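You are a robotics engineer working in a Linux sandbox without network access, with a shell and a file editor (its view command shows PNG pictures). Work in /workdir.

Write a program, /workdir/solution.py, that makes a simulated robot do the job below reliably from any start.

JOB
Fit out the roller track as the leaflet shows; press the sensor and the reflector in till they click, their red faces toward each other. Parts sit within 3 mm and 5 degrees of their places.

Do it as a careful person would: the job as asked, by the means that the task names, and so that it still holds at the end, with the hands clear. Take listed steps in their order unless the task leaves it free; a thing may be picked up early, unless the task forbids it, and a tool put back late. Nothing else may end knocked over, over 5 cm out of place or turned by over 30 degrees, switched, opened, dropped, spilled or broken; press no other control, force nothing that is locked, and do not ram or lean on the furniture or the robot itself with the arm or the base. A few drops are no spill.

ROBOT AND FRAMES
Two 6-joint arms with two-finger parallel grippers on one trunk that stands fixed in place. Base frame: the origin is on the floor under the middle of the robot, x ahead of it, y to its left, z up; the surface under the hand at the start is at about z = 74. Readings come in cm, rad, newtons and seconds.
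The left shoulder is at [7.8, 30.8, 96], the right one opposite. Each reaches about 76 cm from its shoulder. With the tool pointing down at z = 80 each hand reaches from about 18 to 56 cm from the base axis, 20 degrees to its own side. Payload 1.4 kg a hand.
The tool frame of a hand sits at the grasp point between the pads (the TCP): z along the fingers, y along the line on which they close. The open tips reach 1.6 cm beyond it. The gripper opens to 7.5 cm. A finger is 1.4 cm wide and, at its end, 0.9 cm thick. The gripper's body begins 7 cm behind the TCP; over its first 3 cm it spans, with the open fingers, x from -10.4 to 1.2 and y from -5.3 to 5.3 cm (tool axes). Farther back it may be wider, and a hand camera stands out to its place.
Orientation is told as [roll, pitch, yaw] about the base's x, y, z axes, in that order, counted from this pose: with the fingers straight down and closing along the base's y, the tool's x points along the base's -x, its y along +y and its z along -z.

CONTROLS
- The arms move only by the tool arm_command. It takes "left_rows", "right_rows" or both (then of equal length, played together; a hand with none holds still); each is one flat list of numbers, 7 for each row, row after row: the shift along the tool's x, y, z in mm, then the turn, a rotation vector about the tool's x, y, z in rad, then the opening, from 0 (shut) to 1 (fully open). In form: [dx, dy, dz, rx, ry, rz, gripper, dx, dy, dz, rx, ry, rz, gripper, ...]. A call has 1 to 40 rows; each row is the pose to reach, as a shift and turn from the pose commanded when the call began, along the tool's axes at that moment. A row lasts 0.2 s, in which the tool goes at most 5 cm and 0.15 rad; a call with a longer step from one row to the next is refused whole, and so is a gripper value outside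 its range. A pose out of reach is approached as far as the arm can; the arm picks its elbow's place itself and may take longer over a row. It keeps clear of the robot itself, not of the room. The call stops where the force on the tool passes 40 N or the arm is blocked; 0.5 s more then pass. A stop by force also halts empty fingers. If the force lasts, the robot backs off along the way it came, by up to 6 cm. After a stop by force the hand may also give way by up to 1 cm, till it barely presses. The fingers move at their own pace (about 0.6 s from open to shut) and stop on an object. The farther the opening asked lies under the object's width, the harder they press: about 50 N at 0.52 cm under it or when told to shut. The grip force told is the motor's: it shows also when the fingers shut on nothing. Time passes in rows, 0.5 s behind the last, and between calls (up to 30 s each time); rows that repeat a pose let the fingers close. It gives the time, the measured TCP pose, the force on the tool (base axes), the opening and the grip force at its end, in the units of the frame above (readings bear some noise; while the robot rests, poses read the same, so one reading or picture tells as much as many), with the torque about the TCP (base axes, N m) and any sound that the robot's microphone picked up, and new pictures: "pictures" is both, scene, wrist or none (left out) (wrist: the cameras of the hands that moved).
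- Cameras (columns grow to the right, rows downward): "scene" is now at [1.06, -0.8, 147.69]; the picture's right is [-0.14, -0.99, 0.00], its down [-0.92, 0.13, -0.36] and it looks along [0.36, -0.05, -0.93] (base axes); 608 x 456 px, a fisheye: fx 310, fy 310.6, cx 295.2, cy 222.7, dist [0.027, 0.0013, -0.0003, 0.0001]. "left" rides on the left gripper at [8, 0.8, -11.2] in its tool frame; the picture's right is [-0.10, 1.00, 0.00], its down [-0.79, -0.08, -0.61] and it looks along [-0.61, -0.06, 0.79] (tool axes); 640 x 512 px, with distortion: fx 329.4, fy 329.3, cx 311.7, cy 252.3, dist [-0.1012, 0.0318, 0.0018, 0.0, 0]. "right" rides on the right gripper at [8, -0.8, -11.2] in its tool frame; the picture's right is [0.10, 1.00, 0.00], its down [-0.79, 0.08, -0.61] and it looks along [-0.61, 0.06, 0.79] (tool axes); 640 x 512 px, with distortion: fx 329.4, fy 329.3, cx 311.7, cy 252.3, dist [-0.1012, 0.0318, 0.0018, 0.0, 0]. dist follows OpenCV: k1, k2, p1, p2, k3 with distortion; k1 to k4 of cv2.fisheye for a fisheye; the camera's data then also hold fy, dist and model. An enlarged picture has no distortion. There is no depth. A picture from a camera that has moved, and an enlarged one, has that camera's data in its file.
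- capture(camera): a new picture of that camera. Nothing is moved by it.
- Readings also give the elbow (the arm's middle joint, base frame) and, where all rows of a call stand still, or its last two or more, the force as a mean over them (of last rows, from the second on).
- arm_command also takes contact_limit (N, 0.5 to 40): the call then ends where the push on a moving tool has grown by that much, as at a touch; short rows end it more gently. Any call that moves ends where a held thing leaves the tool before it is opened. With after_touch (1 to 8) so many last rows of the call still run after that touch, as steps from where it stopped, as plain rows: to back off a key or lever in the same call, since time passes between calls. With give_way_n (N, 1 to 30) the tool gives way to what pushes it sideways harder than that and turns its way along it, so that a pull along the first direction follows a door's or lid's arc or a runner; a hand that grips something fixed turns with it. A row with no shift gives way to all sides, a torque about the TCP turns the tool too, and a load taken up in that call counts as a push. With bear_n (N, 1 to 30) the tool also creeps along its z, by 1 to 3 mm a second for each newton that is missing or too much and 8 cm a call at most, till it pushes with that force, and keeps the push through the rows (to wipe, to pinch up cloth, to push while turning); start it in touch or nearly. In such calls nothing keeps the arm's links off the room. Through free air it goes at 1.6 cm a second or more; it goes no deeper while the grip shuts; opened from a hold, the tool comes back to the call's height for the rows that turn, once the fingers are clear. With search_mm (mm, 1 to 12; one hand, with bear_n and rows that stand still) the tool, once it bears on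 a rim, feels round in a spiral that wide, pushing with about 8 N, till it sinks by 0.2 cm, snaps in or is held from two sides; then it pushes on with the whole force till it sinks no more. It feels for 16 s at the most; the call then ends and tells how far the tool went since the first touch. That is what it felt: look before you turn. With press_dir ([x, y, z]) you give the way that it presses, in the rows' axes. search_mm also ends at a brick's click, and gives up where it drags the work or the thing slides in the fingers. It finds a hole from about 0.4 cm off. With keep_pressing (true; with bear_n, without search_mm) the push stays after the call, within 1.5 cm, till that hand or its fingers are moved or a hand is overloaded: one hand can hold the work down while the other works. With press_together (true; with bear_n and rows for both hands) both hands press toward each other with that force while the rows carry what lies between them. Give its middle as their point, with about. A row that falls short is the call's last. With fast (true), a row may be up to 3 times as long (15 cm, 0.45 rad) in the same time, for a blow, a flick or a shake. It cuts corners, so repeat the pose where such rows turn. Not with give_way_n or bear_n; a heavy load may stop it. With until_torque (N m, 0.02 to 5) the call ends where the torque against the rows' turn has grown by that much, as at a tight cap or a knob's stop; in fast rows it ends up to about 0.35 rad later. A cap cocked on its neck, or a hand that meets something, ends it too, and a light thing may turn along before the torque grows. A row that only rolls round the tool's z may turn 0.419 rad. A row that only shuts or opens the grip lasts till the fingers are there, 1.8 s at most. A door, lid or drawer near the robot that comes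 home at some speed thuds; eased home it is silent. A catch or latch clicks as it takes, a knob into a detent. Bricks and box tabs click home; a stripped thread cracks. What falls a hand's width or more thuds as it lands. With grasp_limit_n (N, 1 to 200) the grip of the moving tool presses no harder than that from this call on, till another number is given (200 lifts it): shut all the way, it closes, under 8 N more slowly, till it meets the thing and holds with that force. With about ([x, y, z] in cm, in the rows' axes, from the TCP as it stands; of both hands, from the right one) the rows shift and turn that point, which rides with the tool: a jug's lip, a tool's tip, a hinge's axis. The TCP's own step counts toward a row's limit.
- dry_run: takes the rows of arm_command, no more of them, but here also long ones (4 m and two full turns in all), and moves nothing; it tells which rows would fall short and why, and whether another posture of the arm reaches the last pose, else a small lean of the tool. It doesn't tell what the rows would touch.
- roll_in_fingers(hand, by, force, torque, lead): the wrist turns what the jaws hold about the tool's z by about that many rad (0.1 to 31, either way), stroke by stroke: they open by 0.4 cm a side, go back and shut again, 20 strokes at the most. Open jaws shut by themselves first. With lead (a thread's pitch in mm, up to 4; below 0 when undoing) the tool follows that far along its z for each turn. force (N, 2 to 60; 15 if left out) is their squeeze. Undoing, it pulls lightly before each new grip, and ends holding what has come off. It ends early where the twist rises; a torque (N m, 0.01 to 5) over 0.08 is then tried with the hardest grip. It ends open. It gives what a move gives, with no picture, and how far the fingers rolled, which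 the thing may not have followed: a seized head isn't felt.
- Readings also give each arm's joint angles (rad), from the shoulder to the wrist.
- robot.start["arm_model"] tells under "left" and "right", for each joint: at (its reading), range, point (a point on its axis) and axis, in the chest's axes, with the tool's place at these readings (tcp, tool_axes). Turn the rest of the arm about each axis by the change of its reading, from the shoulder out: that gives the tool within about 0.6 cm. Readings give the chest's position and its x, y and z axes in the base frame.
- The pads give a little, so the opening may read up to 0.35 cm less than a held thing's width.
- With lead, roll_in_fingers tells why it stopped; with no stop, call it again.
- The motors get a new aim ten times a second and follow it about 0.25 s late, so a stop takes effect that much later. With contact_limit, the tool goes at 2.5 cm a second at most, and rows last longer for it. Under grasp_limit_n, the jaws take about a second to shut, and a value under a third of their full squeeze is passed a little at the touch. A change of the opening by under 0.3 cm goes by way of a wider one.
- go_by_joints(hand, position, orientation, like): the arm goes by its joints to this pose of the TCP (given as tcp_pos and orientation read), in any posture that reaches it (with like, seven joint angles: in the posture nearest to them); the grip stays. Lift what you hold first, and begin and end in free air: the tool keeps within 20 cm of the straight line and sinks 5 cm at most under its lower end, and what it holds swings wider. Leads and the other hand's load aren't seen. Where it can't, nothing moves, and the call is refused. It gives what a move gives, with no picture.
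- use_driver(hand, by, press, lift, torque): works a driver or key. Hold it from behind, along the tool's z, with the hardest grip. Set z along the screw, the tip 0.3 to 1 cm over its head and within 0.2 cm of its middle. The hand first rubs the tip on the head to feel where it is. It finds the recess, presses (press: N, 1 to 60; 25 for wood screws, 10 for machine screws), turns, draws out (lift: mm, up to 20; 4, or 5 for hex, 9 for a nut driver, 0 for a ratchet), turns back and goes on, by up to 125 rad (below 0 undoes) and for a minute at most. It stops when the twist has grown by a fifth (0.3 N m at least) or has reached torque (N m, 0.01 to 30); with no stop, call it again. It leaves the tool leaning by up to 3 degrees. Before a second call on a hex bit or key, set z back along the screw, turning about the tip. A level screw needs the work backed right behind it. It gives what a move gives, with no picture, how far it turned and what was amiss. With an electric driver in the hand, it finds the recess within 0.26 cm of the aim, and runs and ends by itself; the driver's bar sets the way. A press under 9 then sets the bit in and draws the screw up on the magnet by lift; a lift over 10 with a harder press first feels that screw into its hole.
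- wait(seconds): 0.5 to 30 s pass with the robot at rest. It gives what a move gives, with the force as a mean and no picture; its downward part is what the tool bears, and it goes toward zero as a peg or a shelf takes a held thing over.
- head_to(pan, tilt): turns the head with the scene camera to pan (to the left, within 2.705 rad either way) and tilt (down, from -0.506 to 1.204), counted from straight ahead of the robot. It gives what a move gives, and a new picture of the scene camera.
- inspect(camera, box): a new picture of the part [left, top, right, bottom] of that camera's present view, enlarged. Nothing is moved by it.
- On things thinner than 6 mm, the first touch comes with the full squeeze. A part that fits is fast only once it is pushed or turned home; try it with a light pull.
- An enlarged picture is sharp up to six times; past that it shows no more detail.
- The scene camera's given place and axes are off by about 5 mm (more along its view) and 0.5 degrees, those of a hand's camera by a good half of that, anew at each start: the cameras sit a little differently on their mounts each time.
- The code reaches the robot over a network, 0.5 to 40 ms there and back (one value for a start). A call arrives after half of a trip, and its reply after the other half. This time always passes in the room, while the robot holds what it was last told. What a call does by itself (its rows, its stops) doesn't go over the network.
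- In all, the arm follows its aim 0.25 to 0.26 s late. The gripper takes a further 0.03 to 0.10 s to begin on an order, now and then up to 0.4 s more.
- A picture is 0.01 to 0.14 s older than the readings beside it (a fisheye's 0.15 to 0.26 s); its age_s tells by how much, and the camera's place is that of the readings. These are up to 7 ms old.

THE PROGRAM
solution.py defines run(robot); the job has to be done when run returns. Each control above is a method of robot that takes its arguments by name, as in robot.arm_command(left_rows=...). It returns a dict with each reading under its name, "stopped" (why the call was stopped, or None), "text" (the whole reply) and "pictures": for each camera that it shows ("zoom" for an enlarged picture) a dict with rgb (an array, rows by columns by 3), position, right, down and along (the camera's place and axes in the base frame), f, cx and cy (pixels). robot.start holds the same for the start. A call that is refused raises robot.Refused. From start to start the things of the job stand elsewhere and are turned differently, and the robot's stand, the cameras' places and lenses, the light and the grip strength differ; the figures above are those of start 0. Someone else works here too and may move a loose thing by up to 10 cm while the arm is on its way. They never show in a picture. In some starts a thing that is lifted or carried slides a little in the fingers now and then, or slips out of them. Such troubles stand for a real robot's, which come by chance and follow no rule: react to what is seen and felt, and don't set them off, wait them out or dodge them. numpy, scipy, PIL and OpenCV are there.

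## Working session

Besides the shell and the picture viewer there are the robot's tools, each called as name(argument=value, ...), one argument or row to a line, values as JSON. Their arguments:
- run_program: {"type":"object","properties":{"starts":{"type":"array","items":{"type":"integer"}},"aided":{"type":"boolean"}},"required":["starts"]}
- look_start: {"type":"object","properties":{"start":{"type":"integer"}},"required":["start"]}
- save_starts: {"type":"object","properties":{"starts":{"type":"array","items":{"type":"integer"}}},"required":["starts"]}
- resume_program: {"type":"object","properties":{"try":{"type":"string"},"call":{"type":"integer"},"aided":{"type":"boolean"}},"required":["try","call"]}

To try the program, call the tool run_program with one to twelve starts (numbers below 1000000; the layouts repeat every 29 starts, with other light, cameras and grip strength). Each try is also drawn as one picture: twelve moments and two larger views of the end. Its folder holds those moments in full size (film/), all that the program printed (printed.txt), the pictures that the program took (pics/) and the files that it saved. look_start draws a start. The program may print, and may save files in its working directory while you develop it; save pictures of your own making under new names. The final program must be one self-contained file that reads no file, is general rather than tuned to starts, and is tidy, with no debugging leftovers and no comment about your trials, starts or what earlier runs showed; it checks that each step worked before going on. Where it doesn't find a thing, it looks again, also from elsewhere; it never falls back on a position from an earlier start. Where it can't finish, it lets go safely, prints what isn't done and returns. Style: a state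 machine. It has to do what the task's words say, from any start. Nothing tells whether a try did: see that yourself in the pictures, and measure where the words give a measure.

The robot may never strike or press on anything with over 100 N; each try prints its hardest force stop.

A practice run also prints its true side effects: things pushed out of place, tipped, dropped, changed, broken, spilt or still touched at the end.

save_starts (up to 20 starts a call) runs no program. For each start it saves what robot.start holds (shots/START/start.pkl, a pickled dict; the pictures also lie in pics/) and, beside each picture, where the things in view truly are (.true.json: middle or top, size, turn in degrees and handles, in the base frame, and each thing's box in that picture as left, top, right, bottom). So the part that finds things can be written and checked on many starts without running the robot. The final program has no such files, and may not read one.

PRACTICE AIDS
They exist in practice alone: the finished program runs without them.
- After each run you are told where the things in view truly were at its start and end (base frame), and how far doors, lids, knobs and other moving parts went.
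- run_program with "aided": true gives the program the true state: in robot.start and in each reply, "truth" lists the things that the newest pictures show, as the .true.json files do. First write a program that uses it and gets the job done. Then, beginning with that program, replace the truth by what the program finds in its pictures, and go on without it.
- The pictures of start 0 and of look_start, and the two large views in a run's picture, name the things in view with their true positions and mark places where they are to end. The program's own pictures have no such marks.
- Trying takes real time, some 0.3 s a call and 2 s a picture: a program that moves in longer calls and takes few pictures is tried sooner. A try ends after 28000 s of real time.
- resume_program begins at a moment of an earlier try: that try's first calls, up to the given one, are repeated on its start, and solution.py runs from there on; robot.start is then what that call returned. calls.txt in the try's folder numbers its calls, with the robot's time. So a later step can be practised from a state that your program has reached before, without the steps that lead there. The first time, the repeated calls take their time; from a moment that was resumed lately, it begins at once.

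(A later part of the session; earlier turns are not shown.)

```bash
cd /workdir; cat src/70_job.py
```

```text
# ----------------------------------------------------------------------------------- the job

HEAD_POSES = [(0.0, 1.0), (0.15, 0.9), (-0.15, 1.1)]
LOOKOUTS = [(8.5, 9), (8.5, -8), (10, -43), (-2.5, 8), (-2.5, -8), (-7, -28), (18, -28), (-7, 30), (18, 32), (5, 46), (-11, 0)]
PROBES = [0.0, 0.0, 0.15, -0.15, 0.0, 0.3, -0.3]
ALONG_PADS = np.array([1, 0, 1, 0, 1, 0])


class GiveUp(Exception):
    """The job cannot be finished."""


class Job:
    """The state machine. Every state is a method that returns the next state."""

    def __init__(self, robot):
        self.robot, self.head = robot, Head(robot)
        self.arms = [Arm(robot, side) for side in ("left", "right")]
        self.bench = self.planner = self.move = None
        self.hints, self.ghosts, self.fallen, self.verified = [], [], set(), set()
        self.setbacks, self.attempts = collections.Counter(), collections.Counter()

    def setback(self, what, most):
        """Count a thing that went wrong, and give up if it keeps happening."""
        self.setbacks[what] += 1
        if self.setbacks[what] > most:
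            raise GiveUp(what)
        print(f"Setback: {what}.")
        LOG.text("SETBACK", what)  # DEV

    def allow(self, what, most):
        """Tells whether a precaution may be taken once more."""
        self.setbacks[what] += 1
        LOG.text("PRECAUTION", what)  # DEV
        return self.setbacks[what] <= most

    # ---- moving

    def carried(self, arm):
        return [] if arm.held is None else [self.move.part]

    def route(self, arm, joints):
        """Move an arm through free air to a posture. Tells whether it got there."""
        carried = self.carried(arm)
        load = place(arm.held, carried[0].kind.cloud[::3]) if carried else np.zeros((0, 3))
        legs = plan_route(arm, joints, self.bench.relief(*carried), load)
        return legs is not None and all(arm.play(arm.path(leg, 0.7 if carried else 1.0)) for leg in legs)

    def park(self, arm):
        """Fold an arm away. Tells whether it is out of the way."""
        return np.abs(arm.joints - arm.PARKED).max() < 0.2 or self.route(arm, arm.PARKED) or self.route(arm, arm.PARKED)

    def travel(self, arm, tool):
        """Bring a hand to a pose, with the other arm out of the way. Tells whether it got there."""
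        if not all(self.park(other) for other in self.arms if other is not arm):
            raise GiveUp("an arm cannot get out of the other's way")
        arm.trim = np.eye(4)
        joints, room = arm.solve(tool)
        return room > 0 and self.route(arm, joints)

    def turn_back(self):
        """The held part is to go back to where it lay, to be gripped in another way."""
        move = self.move
        self.planner.failed += [move.over_source(0)] * 3
        move.target, move.seat, move.entry, move.release_gap = move.source, None, 0.0, move.gap

    def tool_at_target(self):
        """The tool's pose that brings the held part to its target. A roller need not be spun for it.

        Later attempts probe what the camera judges worst: a guide's heading, and how other parts sit along the pads.
        """
        move, arm, frame = self.move, self.move.arm, self.move.target
        probe = PROBES[self.attempts[move.part] % len(PROBES)]
        if move.part.kind is GUIDE:
            return frame @ pose(GUIDE_HOLES[0], turn(Z * probe / 12)) @ pose(-GUIDE_HOLES[0]) @ inverse(arm.held)
        if move.part.kind.rolls:
            here = arm.tool @ arm.held
            frame = pose(frame[:3, 3], Rotation.align_vectors([frame[:3, 0]], [here[:3, 0]])[0].as_matrix() @ here[:3, :3])
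        return pose(probe * np.cross(Z, arm.tool[:3, 1])) @ frame @ inverse(arm.held)

    # ---- seeing

    def look(self, arm, touching=False):
        """A view from the hand. The arm finds its own place from the fixtures in it, or else from the seated parts."""
        carried, doubt = self.carried(arm), levered(1.5 * arm.doubt(), -arm.tool[:3, 3])
        for landmarks in (FIXTURES, self.bench.landmarks()):
            view = arm.look()
            if not arm.sightings:
                arm.find_mount(view)
            load = [(arm.tool @ arm.held, part.kind.shape.solids) for part in carried]
            view.block([arm.hand(), self.bench.shoulders] + load + self.bench.things(*carried))
            found = fit_widely(view, landmarks, np.eye(4), doubt, *((4000, 5) if len(arm.sightings) < 4 else (600, 2)))
            LOG.fit("locate", view, landmarks, found)  # DEV
            view.anchored = found.edges > 0.42 and found.share > 0.04
            if view.anchored or found.share < 0.01:
                break
        if view.anchored:
            tool = inverse(found.pose) @ arm.tool
            if not touching:
                arm.learn(tool, levered(found.covariance, tool[:3, 3]))
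            arm.anchor(tool)
            view.camera = arm.tool @ arm.mount
        return view

    def look_at(self, point, *details):
        """The arm that has gone to look at a point and its view, or twice None."""
        arm, tool = self.planner.viewpoint(point, *details)
        if arm:
            arm.opening = FULL_OPENING
        return (arm, self.look(arm)) if arm and self.travel(arm, tool) else (None, None)

    def measure(self, arm, view, part, seat=None, tries=2400):
        """Fit a part where it is believed to lie, or in a seat. The pale rails must not pass for the reflector."""
        view.block([arm.hand()] + self.bench.blockers(part))
        if part.kind is REFLECTOR and seat is None and view.anchored:
            self.bench.explain(view)
        beliefs = [(seat, spread(0.08, 0.5))] if seat is not None else []
        beliefs += self.bench.beliefs(part, view.eye)
        extra = 0 if view.anchored else levered(arm.doubt(), part.pose[:3, 3] - arm.tool[:3, 3])
        found = fit_part(view, part.kind, [(frame, doubt + extra) for frame, doubt in beliefs], tries)
        LOG.fit("part " + part.kind.name, view, part.kind.shape, found)  # DEV
        return found

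    def second_look(self, part, seat=None):
        """A view of a part from another side and its fit in it, if an arm gets there. Seen edge-on, the stop tells little."""
        arm, view = self.look_at(part.middle, part, part.pose[:3, 1] * (part.kind is STOP))
        return arm and (view, self.measure(arm, view, part, seat))

    def measure_held(self, touching=False):
        """See how the part sits in the hand, and the hand over the track. Tells whether both showed."""
        move, arm, kind = self.move, self.move.arm, self.move.part.kind
        view = self.look(arm, touching).block([arm.hand()] + self.bench.blockers(move.part))
        firm, slid = spread([0.25, 0.06, 0.2], [0.8, 1.5, 0.8], arm.tool[:3, :3]), spread([0.7, 0.1, 0.5], [2, 11, 2], arm.tool[:3, :3])
        beliefs = [(arm.tool @ held, levered(doubt, arm.tool[:3, :3] @ held[:3, 3])) for held, doubt in ((move.gripped, firm), (arm.held, slid))]
        found = fit_part(view, kind, beliefs, 3600, held=True)
        LOG.fit("held " + kind.name, view, kind.shape, found)  # DEV
        if found.merit > SURE:
            arm.held = inverse(arm.tool) @ found.pose
            if kind.offset(found.pose, kind.settled(beliefs[0][0])) > 0.5:
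                move.gripped = arm.held
        return found.merit > SURE and (view.anchored or move.seat is None)

    def take_in(self, view):
        """Add the missing parts that a view shows. What only may be one is noted for a closer look."""
        for thorough in (False, True):
            self.bench.explain(view)
            kinds = [kind for kind in KINDS if self.bench.missing(kind) and not (thorough and kind in self.fallen)]
            found = [part for kind in kinds for part in self.bench.find(view, kind, thorough or kind in self.fallen)]
            for part in found:
                part.merit *= 0.7 ** sum(ghost.kind is part.kind and part.kind.offset(part.pose, ghost.pose) < 0.8 for ghost in self.ghosts)
            for part in distinct(found, 0.16):
                if self.bench.missing(part.kind) and not any(part.overlaps(other) for other in self.bench.parts):
                    doubts = (thorough or part.toppled or part.kind in self.fallen) + 2 * any(part.covers(other, view.eye) for other in self.bench.loose())
                    if part.merit > SURE * 1.25**doubts:
                        self.bench.parts.append(part)
                    else:
                        self.hints.append(part.middle)
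        LOG.parts("survey", view, self.bench.parts)  # DEV

    def lose(self, part, what, most):
        """Forget a part that is not where it should be, and go to find it."""
        self.bench.parts.remove(part)
        self.hints = [part.middle]
        self.fallen.add(part.kind)
        self.setback(f"the {part.kind.name} {what}", most)
        return self.survey

    def disbelieve(self, part):
        """Nothing is where the part was seen, so what showed there counts for less from now on."""
        self.ghosts.append(part)
        return self.lose(part, "is not where it was seen", 6)

    # ---- states: getting to know the bench

    def find_track(self):
        for arm in self.arms:
            arm.play(arm.path([arm.aim, arm.PARKED]))
        for pan, tilt in HEAD_POSES:
            self.head.base = np.eye(4)
            track = self.head.find_track(self.head.point(pan, tilt))
            leaflet = None if track is None else self.head.find_leaflet()
            if leaflet is not None:
                self.bench = Bench(leaflet, inverse(track))
                self.planner = Planner(self.bench, self.arms)
                for arm in self.arms:
                    arm.base = inverse(track)
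                return self.survey
        raise GiveUp("the track and its leaflet were not found")

    def survey(self):
        """Find the loose parts with the head's camera."""
        for arm in self.arms:
            self.park(arm)
        self.hints += [part.middle for part in self.bench.loose()]
        self.bench.parts[:] = [part for part in self.bench.parts if part.seat is not None]
        self.head.point(*HEAD_POSES[0])
        self.take_in(self.head.overview(self.bench.things()).block(self.bench.blockers()))
        return self.calibrate

    def calibrate(self):
        for arm in self.arms:
            toward = np.clip(arm.shoulder[1], -20, 20) / 20
            for x, y, z, yaw, pitch in ((-2, 12, 18, 0, 8), (-1, -6, 15, 45, 20), (0, 22, 15, -50, 0), (-3, 4, 14, -70, 12), (-4, 0, 20, 0, 15)):
                if len(arm.sightings) < 4:
                    at = np.array([x, y * toward, z])
                    heading = np.arctan2(*(at - arm.shoulder)[1::-1])
                    axes = turn(Z * heading) @ turn(-Y * pitch * DEG) @ turn(Z * yaw * toward * DEG) @ TOOL_DOWN
                    if self.travel(arm, pose(at, axes)):
                        view = self.look(arm)
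                        arm.tint = view.measure_tint(arm.tint) if view.anchored and not yaw else arm.tint
            if len(arm.sightings) < 2:
                raise GiveUp(f"the {arm.side} hand's camera does not find the track")
        return self.look_around

    def look_around(self):
        """Look with the hands' cameras for the parts that the head did not see."""
        lookouts, seen = [np.array([x, y, 1.5]) for x, y in LOOKOUTS], []
        while any(map(self.bench.missing, KINDS)) and lookouts and len(seen) < 18:
            point = self.hints.pop(0) if self.hints else lookouts.pop(0)
            if not any(np.linalg.norm(point - other) < 2.5 for other in seen + [part.middle for part in self.bench.loose()]):
                seen.append(point)
                arm, view = self.look_at(point)
                if arm:
                    self.take_in(view.block([arm.hand()] + self.bench.blockers()))
        self.hints = []
        return self.choose

    def tell_face(self):
        """Find out which side of the reflector is the red one."""
        part = self.bench.loose(REFLECTOR)[0]
        if not self.allow("look at the reflector", 8):
            raise GiveUp("the reflector's red face does not show")
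        if self.setbacks["look at the reflector"] == 4 and (move := self.planner.aside(part)):
            self.move = move
            return self.approach
        arm, view = self.look_at(part.middle + 0.4 * part.pose[:3, 2], part, part.pose[:3, 0])
        if arm:
            found = self.measure(arm, view, part)
            if found.merit < SURE / 2:
                return self.lose(part, "is not where it was seen", 4)
            part.pose = part.kind.settled(found.pose)
            part.tell_face(view)
        return self.choose

    # ---- states: moving one part

    def choose(self):
        kind = next((kind for kind in KINDS if self.bench.open_places(kind)), None)
        kind = next((kind for kind in KINDS if self.bench.open_places(kind) and kind not in LOG.skip), None)  # DEV
        if kind in (GUIDE, STOP, None) and kind not in self.verified:
            self.verified.add(kind)
            return self.verify
        if kind is None:
            return self.finish
        if not self.bench.loose(kind):
            self.setback(f"a {kind.name} is missing", 1)
            return self.survey
        self.move = self.planner.next_move(kind)
        if self.move is None:
            self.setback(f"no {kind.name} can be gripped", 2)
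            return self.survey
        if self.move.seat is not None and not self.move.part.face_known:
            return self.tell_face
        if not self.allow("moves", 45):
            raise GiveUp("too many moves were needed")
        LOG.move(self.move)  # DEV
        return self.approach

    def approach(self):
        """Hover over the part and see whether it and its neighbours lie as they did."""
        move, arm, part = self.move, self.move.arm, self.move.part
        arm.opening = move.width + 2 * move.gap
        if not any(self.travel(arm, move.over_source(height)) for height in (7, 5, 3.5)):
            self.planner.failed.append(move.over_source(0))
            self.setback(f"the hand does not get to the {part.kind.name}", 5)
            return self.choose
        view = self.look(arm)
        if not self.aim_at_part(view):
            return self.seek
        for other in self.bench.loose():
            if other is not part and np.linalg.norm(other.middle - part.middle) < 12 + other.kind.radius:
                found = self.measure(arm, view, other, tries=600)
                if found.merit > 1.3 * SURE and found.share > 0.7 and view.anchored:
                    other.pose = other.kind.settled(found.pose)
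                elif found.merit < 0.1 and found.share > 0.8 and self.allow("survey for a neighbour", 3):
                    return self.survey
        tools = (part.pose @ move.turn @ move.grip)[None]
        cost, room = grip_costs(arm, tools, np.array([move.width]), self.bench.relief(part))
        if (np.isinf(cost[0]) or room[0] < min(move.gap, 0.5)) and self.allow(("new grip", part), 1):
            return self.choose
        if move.target is not None:
            move.gap = room[0] or move.gap
        return self.grasp

    def aim_at_part(self, view):
        """Set the move's source by a view from close by. Tells whether the part is there."""
        move, part = self.move, self.move.part
        found = self.measure(move.arm, view, part)
        if found.merit < SURE * 0.7 ** self.setbacks["seek", part]:
            return False
        move.source = part.kind.settled(found.pose) @ move.turn
        if view.anchored or part.kind.offset(found.pose, part.pose) > 1:
            part.pose = part.kind.settled(found.pose)
            self.bench.rest(part, view.eye)
        return True

    def seek(self):
        """The part does not show from over it. See from another side whether it is there."""
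        part = self.move.part
        _, found = self.allow(("seek", part), 2) and self.second_look(part) or (None, None)
        if found and found.merit > SURE:
            part.pose = part.kind.settled(found.pose)
            self.planner.failed.append(self.move.over_source(0))
            return self.choose
        return self.disbelieve(part)

    def grasp(self):
        move, arm, part = self.move, self.move.arm, self.move.part
        arm.opening = move.width + 2 * move.gap
        arm.glide(move.over_source(3.0), 0.8)
        before = move.source
        if not self.aim_at_part(self.look(arm)):
            return self.seek
        if part.kind.offset(move.source, part.kind.settled(before)) > 0.8 and self.allow("look again", 6):
            return self.choose
        tool, empty = move.over_source(0), False
        arm.lower(move.over_source(1.2), 0.6, move.way)
        arm.lower(tool, 0.3, move.way)
        LOG.note("at grip", gap(tool, arm.tool))  # DEV
        if gap(tool, arm.tool)[2] > -0.3:
            if move.target is None:
                return self.haul
            arm.set_opening(0)
            if abs(arm.reading("width") + 0.12 - move.width) < 0.35:
                planned = inverse(move.grip)
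                arm.held = move.gripped = nudged(planned, gap(inverse(arm.tool) @ move.source, planned) * ALONG_PADS)
                part.seat = None
                return self.carry
            empty = arm.reading("width") < 0.2 and move.width > 1
            arm.set_opening(move.width + 2 * move.gap)
        arm.shift(np.r_[4.5 * move.way, 0, 0, 0])
        self.planner.failed.append(tool)
        if empty or part.kind.clicks:
            return self.disbelieve(part)
        self.setback(f"the grip on the {part.kind.name} missed", 6)
        return self.choose

    def haul(self):
        """Slide a part along the bench and see anew how it lies. A roller is pinched for it, gently lest it shoot away."""
        move, arm = self.move, self.move.arm
        self.planner.failed.append(move.over_source(0))
        arm.set_opening(0, 16, grasp_limit_n=7)
        if move.haul.any() and (arm.reading("width") > 0.25 or not move.part.kind.rolls):
            arm.lower(pose(move.haul) @ move.over_source(0.3), 0.9, -unit(move.haul))
        LOG.note("hauled", gap(move.over_source(0), arm.tool))  # DEV
        arm.set_opening(move.width + 1.0, grasp_limit_n=200)
        arm.rise(4.5)
        return self.survey

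    def carry(self):
        move, arm = self.move, self.move.arm
        arm.glide(raised(arm.tool, 2.5), 0.4)
        while not any(self.travel(arm, raised(move.target @ inverse(arm.held), max(move.entry, 0.5) + height)) for height in (2.0, 1.2, 0.5)):
            self.setback(f"there is no way to carry the {move.part.kind.name}", 3)
            self.turn_back()
        return self.align

    def align(self):
        """Bring the part to just above where it goes in."""
        move, arm = self.move, self.move.arm
        for height, stride in ((0.9, 0.45), (0.1, 0.2)):
            if not self.measure_held():
                self.setback(f"the {move.part.kind.name} is hard to see in the hand", 8)
            over = raised(self.tool_at_target(), move.entry + height)
            LOG.note("align", gap(over, arm.tool))  # DEV
            if gap(over, arm.tool)[2] > -2 * stride:
                arm.glide(raised(over, 2.5 * stride), 0.3)
            arm.lower(over, stride)
        LOG.note("at entry", gap(over, arm.tool))  # DEV
        return self.insert if move.entry else self.set_down

    def set_down(self):
        self.move.arm.lower(raised(self.tool_at_target(), -0.25), 0.2)
        return self.release

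    def insert(self):
        """Lower the part. If it lands on the rim, rub it round there lightly.

        A guide's far hole is out of sight, so the guide is swivelled about its near pin.
        """
        move, arm, kind = self.move, self.move.arm, self.move.part.kind
        tool, arm.heard = self.tool_at_target(), ""
        for radius in (None, 0.35, 0.55):
            if radius and gap(tool, arm.tool)[2] < -0.3 and "snap" not in arm.heard:
                arm.rise(-arm.lag()[2] - 0.3, 0.3)
                arm.wiggle(radius)
            arm.lower(tool, 0.3)
            LOG.note("inserted", gap(tool, arm.tool))  # DEV
        if "snap" in arm.heard:
            return self.release
        arm.lower(raised(tool, -0.25), 0.3)
        if kind is GUIDE:
            arm.swivel(place(move.target, GUIDE_HOLES)[0], 4 * DEG)
        seen = self.measure_held(touching=True)
        LOG.note("seen", gap(move.target, arm.tool @ arm.held))  # DEV
        if kind.offset(arm.tool @ arm.held, move.target) < 0.6 * move.entry or (not seen and gap(tool, arm.tool)[2] > -0.3):
            return self.press if kind.clicks and move.seat is not None else self.release
        return self.back_out

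    def press(self):
        """Push harder step by step, till the part clicks. If it does not, try it with a light pull."""
        arm = self.move.arm
        for stage in range(7):
            if "snap" in arm.heard:
                return self.release
            if stage == 4:
                arm.wiggle(0.15, turns=2)
            arm.rise(-0.6, 0.15)
        pressed = arm.tool
        arm.rise(-arm.lag()[2] + 2.2, 0.3)
        LOG.note("pulled", gap(arm.tool, pressed))  # DEV
        fast = "snap" in arm.heard or gap(arm.tool, pressed)[2] < 0.6
        return self.release if fast else self.back_out

    def back_out(self):
        move, arm = self.move, self.move.arm
        height = move.entry + 1.8 + gap(move.target, arm.tool @ arm.held)[2]
        arm.shift(np.r_[-arm.lag()[:2] * 0.7, height - arm.lag()[2], 0, 0, 0], 0.4)
        self.attempts[move.part] += 1
        self.setback(f"the {move.part.kind.name} did not go in", 24)
        if self.attempts[move.part] % len(PROBES):
            return self.align
        self.turn_back()
        return self.carry

    def release(self):
        move, arm, part = self.move, self.move.arm, self.move.part
        arm.shift(-0.8 * arm.lag(), 0.3)
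        part.pose, arm.held = part.kind.settled(move.target), None
        arm.set_opening(move.width + 2 * move.release_gap)
        arm.glide(raised(arm.tool, 5.5), 0.45)
        return self.check

    def check(self):
        """See whether the part has stayed where it was put."""
        move, arm, part = self.move, self.move.arm, self.move.part
        view = self.look(arm)
        expected = part.pose if move.entry else None
        found = self.measure(arm, view, part, expected)
        fast = part.kind.clicks and move.seat is not None and "snap" in arm.heard
        doubtful = part.kind in (STOP, REFLECTOR) and not part.kind.sits(found, part.pose, view)
        if not fast and (found.merit < SURE or doubtful):
            view, found = self.second_look(part, expected) or (view, found)
        if found.merit < SURE and not fast:
            return self.lose(part, "is not where it was put", 4)
        LOG.note("placed", gap(part.pose, part.kind.settled(found.pose)))  # DEV
        if move.seat is not None and (fast or part.kind.sits(found, move.seat, view)):
            part.pose, part.seat, self.attempts[part] = move.seat, move.seat, 0
            return self.choose
        if view.anchored:
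            part.pose = part.kind.settled(found.pose)
        self.attempts[part] = 0 if move.seat is None else self.attempts[part] + 1
        if move.seat is not None:
            self.setback(f"the {part.kind.name} does not sit right", 6)
        return self.choose

    def recover(self):
        self.move.part.pose = pose(np.r_[self.move.arm.tool[:2, 3], 3.0])
        return self.lose(self.move.part, "slipped out of the fingers", 8)

    # ---- states: ending

    def verify(self):
        """With the hands clear, see that what has been fitted still sits in its place."""
        for arm in self.arms:
            self.park(arm)
        self.head.point(*HEAD_POSES[0])
        overview = self.head.overview(self.bench.things())
        for part in [part for part in self.bench.parts if part.seat is not None and not part.kind.clicks]:
            found = fit(overview.block(self.bench.blockers(part)), part.kind.shape, part.pose, spread(0.15, 1.5), (4, 3, 2, 2))
            LOG.fit("verify " + part.kind.name, overview, part.kind.shape, found)  # DEV
            if found.merit < 1.3 * SURE or not part.kind.sits(found, part.seat, overview):
                view, found = self.second_look(part, part.seat) or (overview, found)
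                if not part.kind.sits(found, part.seat, view):
                    self.verified.clear()
                    if found.merit < SURE:
                        return self.lose(part, "has left its place", 3)
                    part.pose, part.seat = part.kind.settled(found.pose), None
                    self.setback(f"the {part.kind.name} has left its place", 3)
        return self.choose

    def give_up(self):
        """Put a held part back where it was taken from."""
        for arm in self.arms:
            if arm.held is not None:
                tool, arm.trim = self.move.source @ inverse(arm.held), np.eye(4)
                if not self.travel(arm, raised(tool, 2.0)):
                    tool = raised(arm.tool, -arm.tool[2, 3])
                arm.lower(tool, 0.6)
                arm.held = None
                arm.set_opening(self.move.width + 2 * self.move.gap)
                arm.rise(5.0)
        return self.finish

    def finish(self):
        if self.bench:
            for arm in self.arms:
                self.park(arm)
        counts = [(len(self.bench.open_places(kind) if self.bench else kind.places), kind.name) for kind in KINDS]
        undone = ", ".join(f"{count} x {name}" for count, name in counts if count)
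        print(f"Not fitted: {undone}." if undone else "The roller track is fitted out.")

    def work(self, state):
        while state:
            LOG.state(self, state)  # DEV
            try:
                state = state()
            except Dropped:
                state = self.finish if state == self.give_up else self.recover
            except Exception as reason:
                print(f"Giving up: {reason}.")
                LOG.text("GIVE UP", __import__("traceback").format_exc())  # DEV
                state = None if state == self.finish else self.finish if state == self.give_up else self.give_up


def run(robot):
    job = Job(robot)
    job.work(job.find_track)
```

```bash
cd /workdir; cat src/60_plan.py
```

```text
# ---------------------------------------------------------------------------------- planning

# How far each finger stands off a part, the margins asked beside and under it, and the cost.
# The first is a last resort for picking up: a finger may graze what is next to the part.
ROOMS = ((0.1, 0.0, -0.2, 20.0), (0.12, 0.1, 0.0, 9.0), (0.25, 0.2, 0.17, 3.0), (0.5, 0.2, 0.17, 1.5), (0.8, 0.3, 0.17, 0.3), (1.3, 0.5, 0.17, 0.0))
DETOUR = 4.0
PINCHES = np.array([pose(axes=turn(X * spin * DEG) @ TOOL_DOWN @ turn(Y * side * pitch * DEG)) @ pose(-Z * depth)
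                    for spin, side, pitch, depth in itertools.product((0, -7, 7), (1, -1), (15, 30, 38, 42, 45, 47, 49, 51), (1.3, 1.7))])
SHOVES = np.array([pose((side, -15.7, -0.3), turn(Z * yaw * DEG) @ TOOL_DOWN @ turn(Y * pitch * DEG)) @ pose(-Z * TIP)
                   for side, yaw, pitch in itertools.product((0, -0.4, 0.4), span(-180, 0, 30), span(-45, 45, 7.5))])


def posture_costs(arm, tools, relief):
    """What it costs to have the hand's body at each pose; infinite where it cannot be."""
    costs = np.full(len(tools), np.inf)
    live = np.linalg.norm(tools[:, :2, 3] - arm.shoulder[:2], axis=1) < 75
    live[live] = relief.clearance(tools[live], BODY_POINTS, 0.5) > 0.3
    if live.any():
        room = np.minimum(arm.solve(tools[live])[1], arm.solve(raised(tools[live], 3.0))[1])
        crowding = sum(ramp(relief.clearance(tools[live], BODY_POINTS, margin), margin + 0.5, 0) for margin in (1.0, 2.0))
        eyes = (raised(tools[live], 3.0) @ arm.mount)[:, None, :3, 3]
        rays = eyes + (tools[live, None, :3, 3] - eyes) * span(0.1, 0.6, 0.1)[:, None]
        blind = (relief.under(rays, 2.0) > np.maximum(rays[..., 2], 10)).any(1)
        costs[live] = np.where(room > 0.02, 5 * ramp(room, 0.4, 0.03) ** 2 + 1.5 * crowding + 12 * blind, np.inf)
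    return costs


def grip_costs(arm, tools, widths, relief, weight=1.0, rooms=ROOMS):
    """What it costs to have the fingers round a part at each pose, and how far they may stand off."""
    costs, gaps = np.full(len(tools), np.inf), np.zeros(len(tools))
    for width in np.unique(widths):
        free = (widths == width) & (tools[:, 2, 2] < -0.4)
        for room, beside, under, cost in rooms:
            free[free] = relief.clearance(tools[free], finger_points(width + 2 * room), beside) > under
            costs[free], gaps[free] = weight * cost, room
        free, fins = (widths == width) & (gaps > 0), finger_points(width + 1.0)
        costs[free] += 1.5 * (relief.clearance(tools[free], fins[fins[:, 2] < 0], 0.5) < 0.4)
        costs[free] += 1.8 * ramp(relief.clearance(tools[free], fins, 0.5), 0.4, 0.1)
    costs[gaps > 0] += posture_costs(arm, tools[gaps > 0], relief)
    return costs, gaps


class Move:
    """One arm takes a part from `source` to `target`; these are poses of the part.

    `grip` is the tool's pose in the part's frame, `seat` the place in the track, if it goes to one.
    `entry` is how deep it goes into a seat or a berth. A move without a target slides the part along the bench by `haul`.
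    """

    def __init__(self, arm, part, cost, source, grip, width, gap, target=None, release_gap=0.0, goal=None):
        self.arm, self.part, self.cost, kind = arm, part, cost, part.kind
        self.source, self.turn, self.grip, self.width = source, inverse(part.pose) @ source, grip, width
        self.gap, self.target, self.release_gap = gap, target, release_gap
        self.seat = goal if among(goal, kind.places) else None
        self.entry = kind.entry if among(goal, kind.places + list(kind.berths)) else 0.0
        self.gripped = self.haul = None

    @property
    def way(self):
        """The side from which the hand comes."""
        return self.source[:3, 2] if self.part.kind.rolls else Z

    def over_source(self, height):
        return pose(self.way * height) @ self.source @ self.grip


def among(frame, frames):
    return any(frame is other for other in frames)


def cheapest(moves):
    return min((move for move in moves if move), key=lambda move: move.cost, default=None)


class Planner:
    """Decides which part goes where next, by which arm and in which grip."""

    def __init__(self, bench, arms):
        self.bench, self.arms, self.failed, self.sights = bench, arms, [], []

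    def distrust(self, tools):
        """The extra cost of poses like those in which a grip has failed."""
        return sum(4 * (np.linalg.norm(gap(tool, tools) * (1, 1, 1, 6, 6, 6), axis=1) < 1.5) for tool in self.failed)

    def pick_costs(self, arm, kind, start, picks, relief):
        """What each of these picks costs for a part that lies at `start`, and how far the fingers may stand off."""
        turns, grips = picks.T
        tools = start @ kind.turns[turns] @ kind.grips[grips]
        costs, gaps = grip_costs(arm, tools, kind.widths[grips], relief)
        return costs + self.distrust(tools) + kind.pick_costs[turns, grips], gaps

    def move(self, arm, part, start, goals, relief, bound=np.inf):
        """The arm's easiest move of a part to one of the goals (pairs of cost and pose), if under the bound."""
        kind, best = part.kind, None
        ends = (np.array([frame for _, frame in goals])[:, None] @ kind.twins).reshape(-1, 4, 4)
        extras = np.repeat([cost for cost, _ in goals], len(kind.twins))
        weight = 1.0 if kind.clicks and not among(goals[0][1], kind.places) else 0.4
        for batch in kind.batches:
            turns, grips = batch.T
            if kind.pick_costs[turns[0], grips[0]] + extras.min() >= bound:
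                break
            costs, gaps = self.pick_costs(arm, kind, start, batch, relief)
            order = np.argsort(costs)[:np.sum(costs + extras.min() < bound)]
            order = order[np.sort(np.unique(grips[order], return_index=True)[1])][:None if part.toppled else max(16, 600 // len(ends))]
            if len(order):
                tools = (ends[:, None] @ kind.grips[grips[order]]).reshape(-1, 4, 4)
                put_costs, put_gaps = grip_costs(arm, tools, np.tile(kind.widths[grips[order]], len(ends)), relief, weight, ROOMS[1:])
                totals = put_costs + np.add.outer(extras, costs[order]).ravel()
                if totals.min() < bound:
                    end, pick = divmod(totals.argmin(), len(order))
                    bound, pick = totals.min(), order[pick]
                    best = Move(arm, part, bound, start @ kind.turns[turns[pick]], kind.grips[grips[pick]], kind.widths[grips[pick]], gaps[pick],
                                ends[end], put_gaps[totals.argmin()], goals[end // len(kind.twins)][1])
        return best

    def direct(self, parts, places, *ignored):
        """The easiest move of one of the parts to one of the places, the first place preferred."""
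        goals, reliefs = list(enumerate(places)), [self.bench.relief(part, *ignored) for part in parts]
        for bound in (8.0, np.inf):
            best = None
            for (part, relief), arm in itertools.product(zip(parts, reliefs), self.arms):
                best = self.move(arm, part, part.pose, goals, relief, best.cost if best else bound) or best
            if best:
                return best
        return None

    def relay(self, parts, places):
        """A seated roller is moved on, to leave its place to one that cannot be brought so far."""
        seated = [other for other in self.bench.parts if other.kind is parts[0].kind and other.seat is not None]
        for move in sorted(filter(None, (self.direct([other], places) for other in seated)), key=lambda move: move.cost):
            if onward := self.direct(parts, [move.part.seat], move.part):
                move.cost += onward.cost + DETOUR / 2
                return move
        return None

    def grippers(self, part, *ignored):
        """The arms that can grip a part."""
        relief = self.bench.relief(part, *ignored)
        return [arm for arm in self.arms
                if any(np.isfinite(self.pick_costs(arm, part.kind, part.pose, batch, relief)[0]).any() for batch in part.kind.batches)]

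    def fetch(self, part):
        """The fingers pinch one end of a roller that cannot be picked up. They swing it round as they close, and draw it nearer."""
        relief, itself, moves = self.bench.relief(part), Relief([part.thing]), []
        for twin, end, angle in itertools.product(part.kind.twins, (-4.3, -3.6, -2.9, -2.2, 2.5), np.array([0, -20, 20, -35, 35, -50, 50]) * DEG):
            sweep = part.pose @ twin @ pose(end * X, turn(np.outer(np.linspace(0, angle, 10), Z))) @ pose(-end * X)
            if relief.clearance(sweep, 0.9 * part.kind.cloud, 0).min() > -0.1 and sweep[-1, 0, 3] > BENCH_X[0] + 7:
                for arm, room in itertools.product(self.arms, (1.3, 2.5)):
                    if move := self.pinch(arm, part, sweep[-1], pose(end * X) @ PINCHES, room, (relief, itself)):
                        move.cost += 3 * DETOUR + 5 * abs(angle) + 8 * max(abs(end) + abs(np.tan(angle)) - 3.3, 0) + room
                        moves += [move] * bool(angle or move.haul.any())
        return cheapest(moves)

    def pinch(self, arm, part, swung, grips, room, reliefs):
        """The easiest of these grips on a roller as it will lie when swung, with the haul toward the shoulder that can follow."""
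        costs = posture_costs(arm, swung @ grips, reliefs[0])
        costs, grips = costs[np.isfinite(costs)], grips[np.isfinite(costs)]
        tools, inward = swung @ grips, (arm.shoulder - part.middle) * (1, 1, 0)
        for relief, (margin, cost) in itertools.product(reliefs, ((0.3, np.inf), (0.6, 3.0), (0.9, 1.5))):
            costs[relief.clearance(tools, finger_points(ROLLER_WIDTH + 2 * room), margin) < 0.1] += cost
        if not np.isfinite(costs).any():
            return None
        steps = pose(np.outer(np.arange(1, np.clip(np.linalg.norm(inward) - 52, 2, 9)), unit(inward)))
        free = reliefs[0].clearance(steps[:, None] @ tools, np.vstack([finger_points(ROLLER_WIDTH + 1.0), BODY_POINTS]), 0.5) > 0.1
        hauls = np.cumprod(free & (reliefs[0].clearance(steps @ swung, 0.9 * part.kind.cloud, 0.4) > -0.1)[:, None], 0).sum(0)
        costs += self.distrust(tools) + 0.6 * (8 - hauls) + 5 * (grips[:, 2] @ (0, 0, TIP, 1) + 0.25)
        move = Move(arm, part, costs.min(), swung, grips[costs.argmin()], ROLLER_WIDTH, room)
        move.haul = hauls[costs.argmin()] * unit(inward)
        return move

    def shove(self, part, other):
        """The shut fingers push a guide along by its end, till it no longer lies flush beside the other one."""
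        relief, itself, fingers, moves = self.bench.relief(part), Relief([part.thing]), finger_points(0.3), []
        for arm, source in itertools.product(self.arms, part.pose @ part.kind.twins[:2]):
            beside, ahead, _ = local(source, other.middle)
            steps = pose(np.outer(np.linspace(0, 9.5 + ahead, 12), source[:3, 1]))
            slides, tools = steps @ source, steps[:, None] @ source @ SHOVES
            if abs(beside) < 3.2 and abs(ahead) < 6.5 and slides[-1, 0, 3] > BENCH_X[0] + 9 and relief.clearance(slides, 0.8 * part.kind.cloud, 0).min() > -0.1:
                costs = posture_costs(arm, tools[0], relief) + posture_costs(arm, tools[-1], relief) + self.distrust(tools[0]) + 8 * SHOVES[:, 2, 2] + 8
                for margin, cost in ((0.15, np.inf), (0.5, 3.0)):
                    costs[np.minimum(relief.clearance(tools, fingers, margin).min(0), itself.clearance(tools[0], fingers, 0.5)) < 0.1] += cost
                moves.append(Move(arm, part, costs.min() + 3 * DETOUR + 0.5 * ahead, source, SHOVES[costs.argmin()], 0.0, 0.1))
                moves[-1].haul = steps[-1, :3, 3]
        return cheapest(move for move in moves if np.isfinite(move.cost))

    def free_spots(self, part, arm, relief):
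        """Costs and poses for putting the part down on open, level bench beside the track, as it lies or more upright."""
        kind, ranked = part.kind, []
        spots = lattice(span(BENCH_X[0] + 7, 26, 1.0), span(BENCH_Y[0] + 7, 50, 1.0), [0])
        spots = spots[(np.abs(spots[:, 0]) > 10) | (np.abs(spots[:, 1]) > 19.5)]
        spots[:, 2] = self.bench.fixed.under(spots)
        spots = spots[spots[:, 2] < 0.7]
        lying, *others = sorted(kind.rests, key=lambda rest: -rest[2] @ part.pose[2, :3])
        higher = [rest for rest in others if rest[2, 2] > max(lying[2, 2], -0.6) + 0.3]
        for rest, yaw in itertools.product([lying] + higher[:1], span(0, 330, 30) * DEG):
            if yaw < np.pi or len(kind.twins) == 1:
                frames = kind.lying(turn(Z * yaw) @ rest, spots)
                points = place(frames, kind.cloud[::4])
                level = (np.abs(relief.under(points) - spots[:, 2:]).max(1) < 0.05) & (points[..., 0].min(1) > BENCH_X[0] + 2)
                crowding = np.array([relief.under(points, margin).max(1) - spots[:, 2] for margin in (0.6, 1.5, 3.0)])
                cost = (2 * ramp(crowding[1:], 0, 2.5).sum(0) + spots[:, 2] + np.linalg.norm(spots - part.middle, axis=1) / 30
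                        + ((np.linalg.norm(spots[:, :2] - arm.shoulder[:2], axis=1) - 40) / 16) ** 2 + kind.rolls * abs(np.sin(yaw))
                        + 18 * (part.toppled and rest is kind.rests[0]))
                cost[~level | (crowding[0] > 0.05)] = np.inf
                for rank in range(4):
                    if np.isfinite(cost.min()):
                        best = cost.argmin()
                        ranked.append((cost[best] + rank, cost[best], frames[best]))
                        cost[np.linalg.norm(spots - spots[best], axis=1) < 8] = np.inf
        return [entry[1:] for entry in sorted(ranked, key=lambda entry: entry[0])[:None if part.toppled else 24]]

    def aside(self, part):
        """A move to a berth or a spot on the bench from which the part can be taken on to its place.

        A toppled part is laid so that a leaning hand can stand it up, in its place or in a berth.
        """
        kind, relief, moves = part.kind, self.bench.relief(part), []
        later = Relief([(seat, other.shape.solids) for other in KINDS[2:KINDS.index(kind)] for seat in other.places], relief)
        places = [(0, seat) for seat in self.bench.open_places(kind) or kind.places]
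        berths = [(-6.0, berth) for berth in kind.berths
                  if np.linalg.norm(gap(berth, part.pose)[:2]) > 1 and relief.clearance(berth, kind.cloud[kind.cloud[:, 2] > 0.3], 0.6) > 0]
        ends, bound = [places] + [[(DETOUR, berth) for _, berth in berths]] * (part.toppled and len(berths) > 0), 9.0 + 15 * part.toppled
        for arm in self.grippers(part):
            goals = []
            for cost, frame in berths + [spot for spot in self.free_spots(part, arm, relief) if kind.offset(spot[1], part.pose) > 1.5]:
                onward = cheapest(self.move(other, part, frame, end, later, bound) for other in self.arms for end in ends)
                goals.append((cost + DETOUR + (onward.cost if onward else 1.7 * bound), frame))
            moves.append(goals and self.move(arm, part, part.pose, goals, relief))
        return cheapest(moves)

    def unblock(self, part):
        """A move that takes away what keeps the fingers from a part."""
        others = [other for other in self.bench.parts if other is not part and not (other.kind.clicks and other.seat is not None)]
        for other in sorted(others, key=lambda other: np.linalg.norm(other.middle - part.middle) - other.kind.radius)[:3]:
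            if self.grippers(part, other) and (move := self.aside(other)):
                return move
        return None

    def next_move(self, kind):
        """The next move toward seating the parts of this kind. The track is cleared first."""
        places = self.bench.open_places(kind)
        inside = sorted((part for part in self.bench.loose() if part.in_track), key=lambda part: part.kind is kind)
        parts = inside or self.bench.loose(kind)
        if len(inside) > 1 or parts[0].kind is not kind:
            move = next(filter(None, map(self.aside, inside)), None)
        else:
            move = self.direct(parts, places)
            if not move or move.cost > 9:
                move = cheapest([move, kind.rolls and self.relay(parts, places)] + [self.aside(part) for part in ([move.part] if move else parts)])
        if not move or move.cost > 4 * DETOUR:
            fetches = [self.fetch(part) for part in ([move.part] if move else parts) if part.kind.rolls and part.seat is None]
            move = cheapest([move] + fetches + [self.shove(*pair) for pair in itertools.permutations(parts, 2) if pair[0].kind is pair[1].kind is GUIDE])
        return move or next(filter(None, map(self.unblock, parts)), None)

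    def viewpoint(self, point, part=None, facing=np.zeros(3)):
        """An arm and a pose from which its camera sees a point: from above, from a new side and, if given, along a line."""
        relief, screen, options = self.bench.relief(), self.bench.relief(part), []
        earlier = np.reshape([sight for target, sight in self.sights if np.linalg.norm(target - point) < 2], (-1, 3))
        for arm in self.arms:
            heading = turn(Z * np.arctan2(*(point - arm.shoulder)[1::-1]))
            axes = [heading @ turn(-Y * lean) @ turn(Z * yaw) @ TOOL_DOWN for lean in span(-10, 40, 10) * DEG for yaw in span(-105, 105, 15) * DEG]
            tools = np.vstack([pose(point, axes) @ pose((ahead, 0, -12)) for ahead in (-2, 3, 8)])
            sights = unit((tools @ arm.mount)[:, :3, 3] - point)
            costs = posture_costs(arm, tools, relief) - 12 * sights[:, 2] - 12 * np.abs(sights @ facing)
            rays = point + sights[:, None] * span(1.2, 14, 0.25)[:, None]
            costs += sum(5 * (screen.under(rays, margin) > rays[..., 2]).any(1) for margin in (0.1, 0.6))
            costs += 4 * ramp(sights @ earlier.T, 0.9, 1).sum(1)
            costs[relief.clearance(tools, finger_points(FULL_OPENING), 2.0) < 2.5] = np.inf
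            options.append((costs.min(), arm, tools[costs.argmin()], sights[costs.argmin()]))
        cost, arm, tool, sight = min(options, key=lambda option: option[0])
        self.sights.append((point, sight))
        return (arm, tool) if np.isfinite(cost) else (None, None)


def escape(arm, joints, points, relief):
    """Postures that lead from this one up into free air, and their clearances.

    After the first bit, the way bends aside from what is tall and from the edge of the arm's reach.
    """
    steps = np.vstack([[1.5 * Z]] + [ring(rise * Z, radius, count=8) for rise in (1.5, 0) for radius in (0.8, 1.8)])
    postures, clearances = [joints], [relief.clearance(arm.tool_at(joints), points, 2.0)]
    while clearances[-1] < 14 and len(postures) < 18:
        tools = pose(steps) @ arm.tool_at(postures[-1])
        tried, room = arm.solve(tools)
        touch, near, wide = (np.minimum(relief.clearance(tools, points, margin), 14) for margin in (0.3, 1.0, 2.0))
        merit = touch + near + wide - np.linalg.norm(steps[:, :2], axis=1) * (1.5 + 3 * (touch[0] < 2))
        merit[(room < 0.02) | (touch < min(touch[0], 0.3))] = -np.inf
        if np.isinf(merit.max()):
            break
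        postures.append(tried[merit.argmax()])
        clearances.append(wide[merit.argmax()])
    return postures, np.array(clearances)


def crossings(arm, start, end):
    """Ways from one posture to another: direct, drawn in toward the shoulder, and with the arm folded."""
    direct = np.linspace(start, end, 7)
    yield list(direct)
    for pull, picks in itertools.product((3, 6, 10, 14, 19), ([0, 1, 2, 3, 4, 5, 6], [0, 0, 2, 3, 4, 6, 6])):
        tools = arm.tool_at(direct[picks])
        inward = unit((arm.shoulder - tools[:, :3, 3]) * (1, 1, 0)) * np.array([0, 0.9, 1, 1, 1, 0.9, 0])[:, None]
        postures, room = arm.solve(pose(pull * inward) @ tools)
        if room[1:-1].min() > 0.02:
            yield list(postures)
    for folded in (0.5, 1):
        middle = direct[3].copy()
        middle[1:5] += folded * (arm.PARKED - middle)[1:5]
        yield [start, middle, end]


def plan_route(arm, goal, relief, load):
    """Legs (lists of postures) from here to the goal: up, across and down. None if there is no way.

    A load is kept low and over the bench.
    """
    points = np.vstack([finger_points(round(max(arm.opening, arm.reading("width")), 1))[::2], BODY_POINTS, load])
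    routes, escapes = [], [escape(arm, joints, points, relief) for joints in (arm.aim, goal)]
    for margin, heights in ((2.0, (2.5, 4.5, 7.0, 10.5)), (2.0, (13.5,)), (1.0, (4.5, 7.0, 10.5, 13.5))):
        for height in heights:
            up, down = (postures[:1 + np.argmax(np.minimum(clearances, height))] for postures, clearances in escapes)
            for across in crossings(arm, up[-1], down[-1]):
                tools = arm.tool_at(subdivided(across, 42 // (len(across) - 1)))
                if relief.clearance(tools, points, margin).min() > 0.9 * margin:
                    cost = tools[:, 2, 3].mean() + len(load[:1]) * 10 * ramp(tools[:, 0, 3], BENCH_X[0] + 8, BENCH_X[0]).max()
                    routes.append((cost, [leg for leg in (up, across, down[::-1]) if len(leg) > 1]))
                    break
        if routes:
            return min(routes, key=lambda route: route[0])[1]
    return None
```

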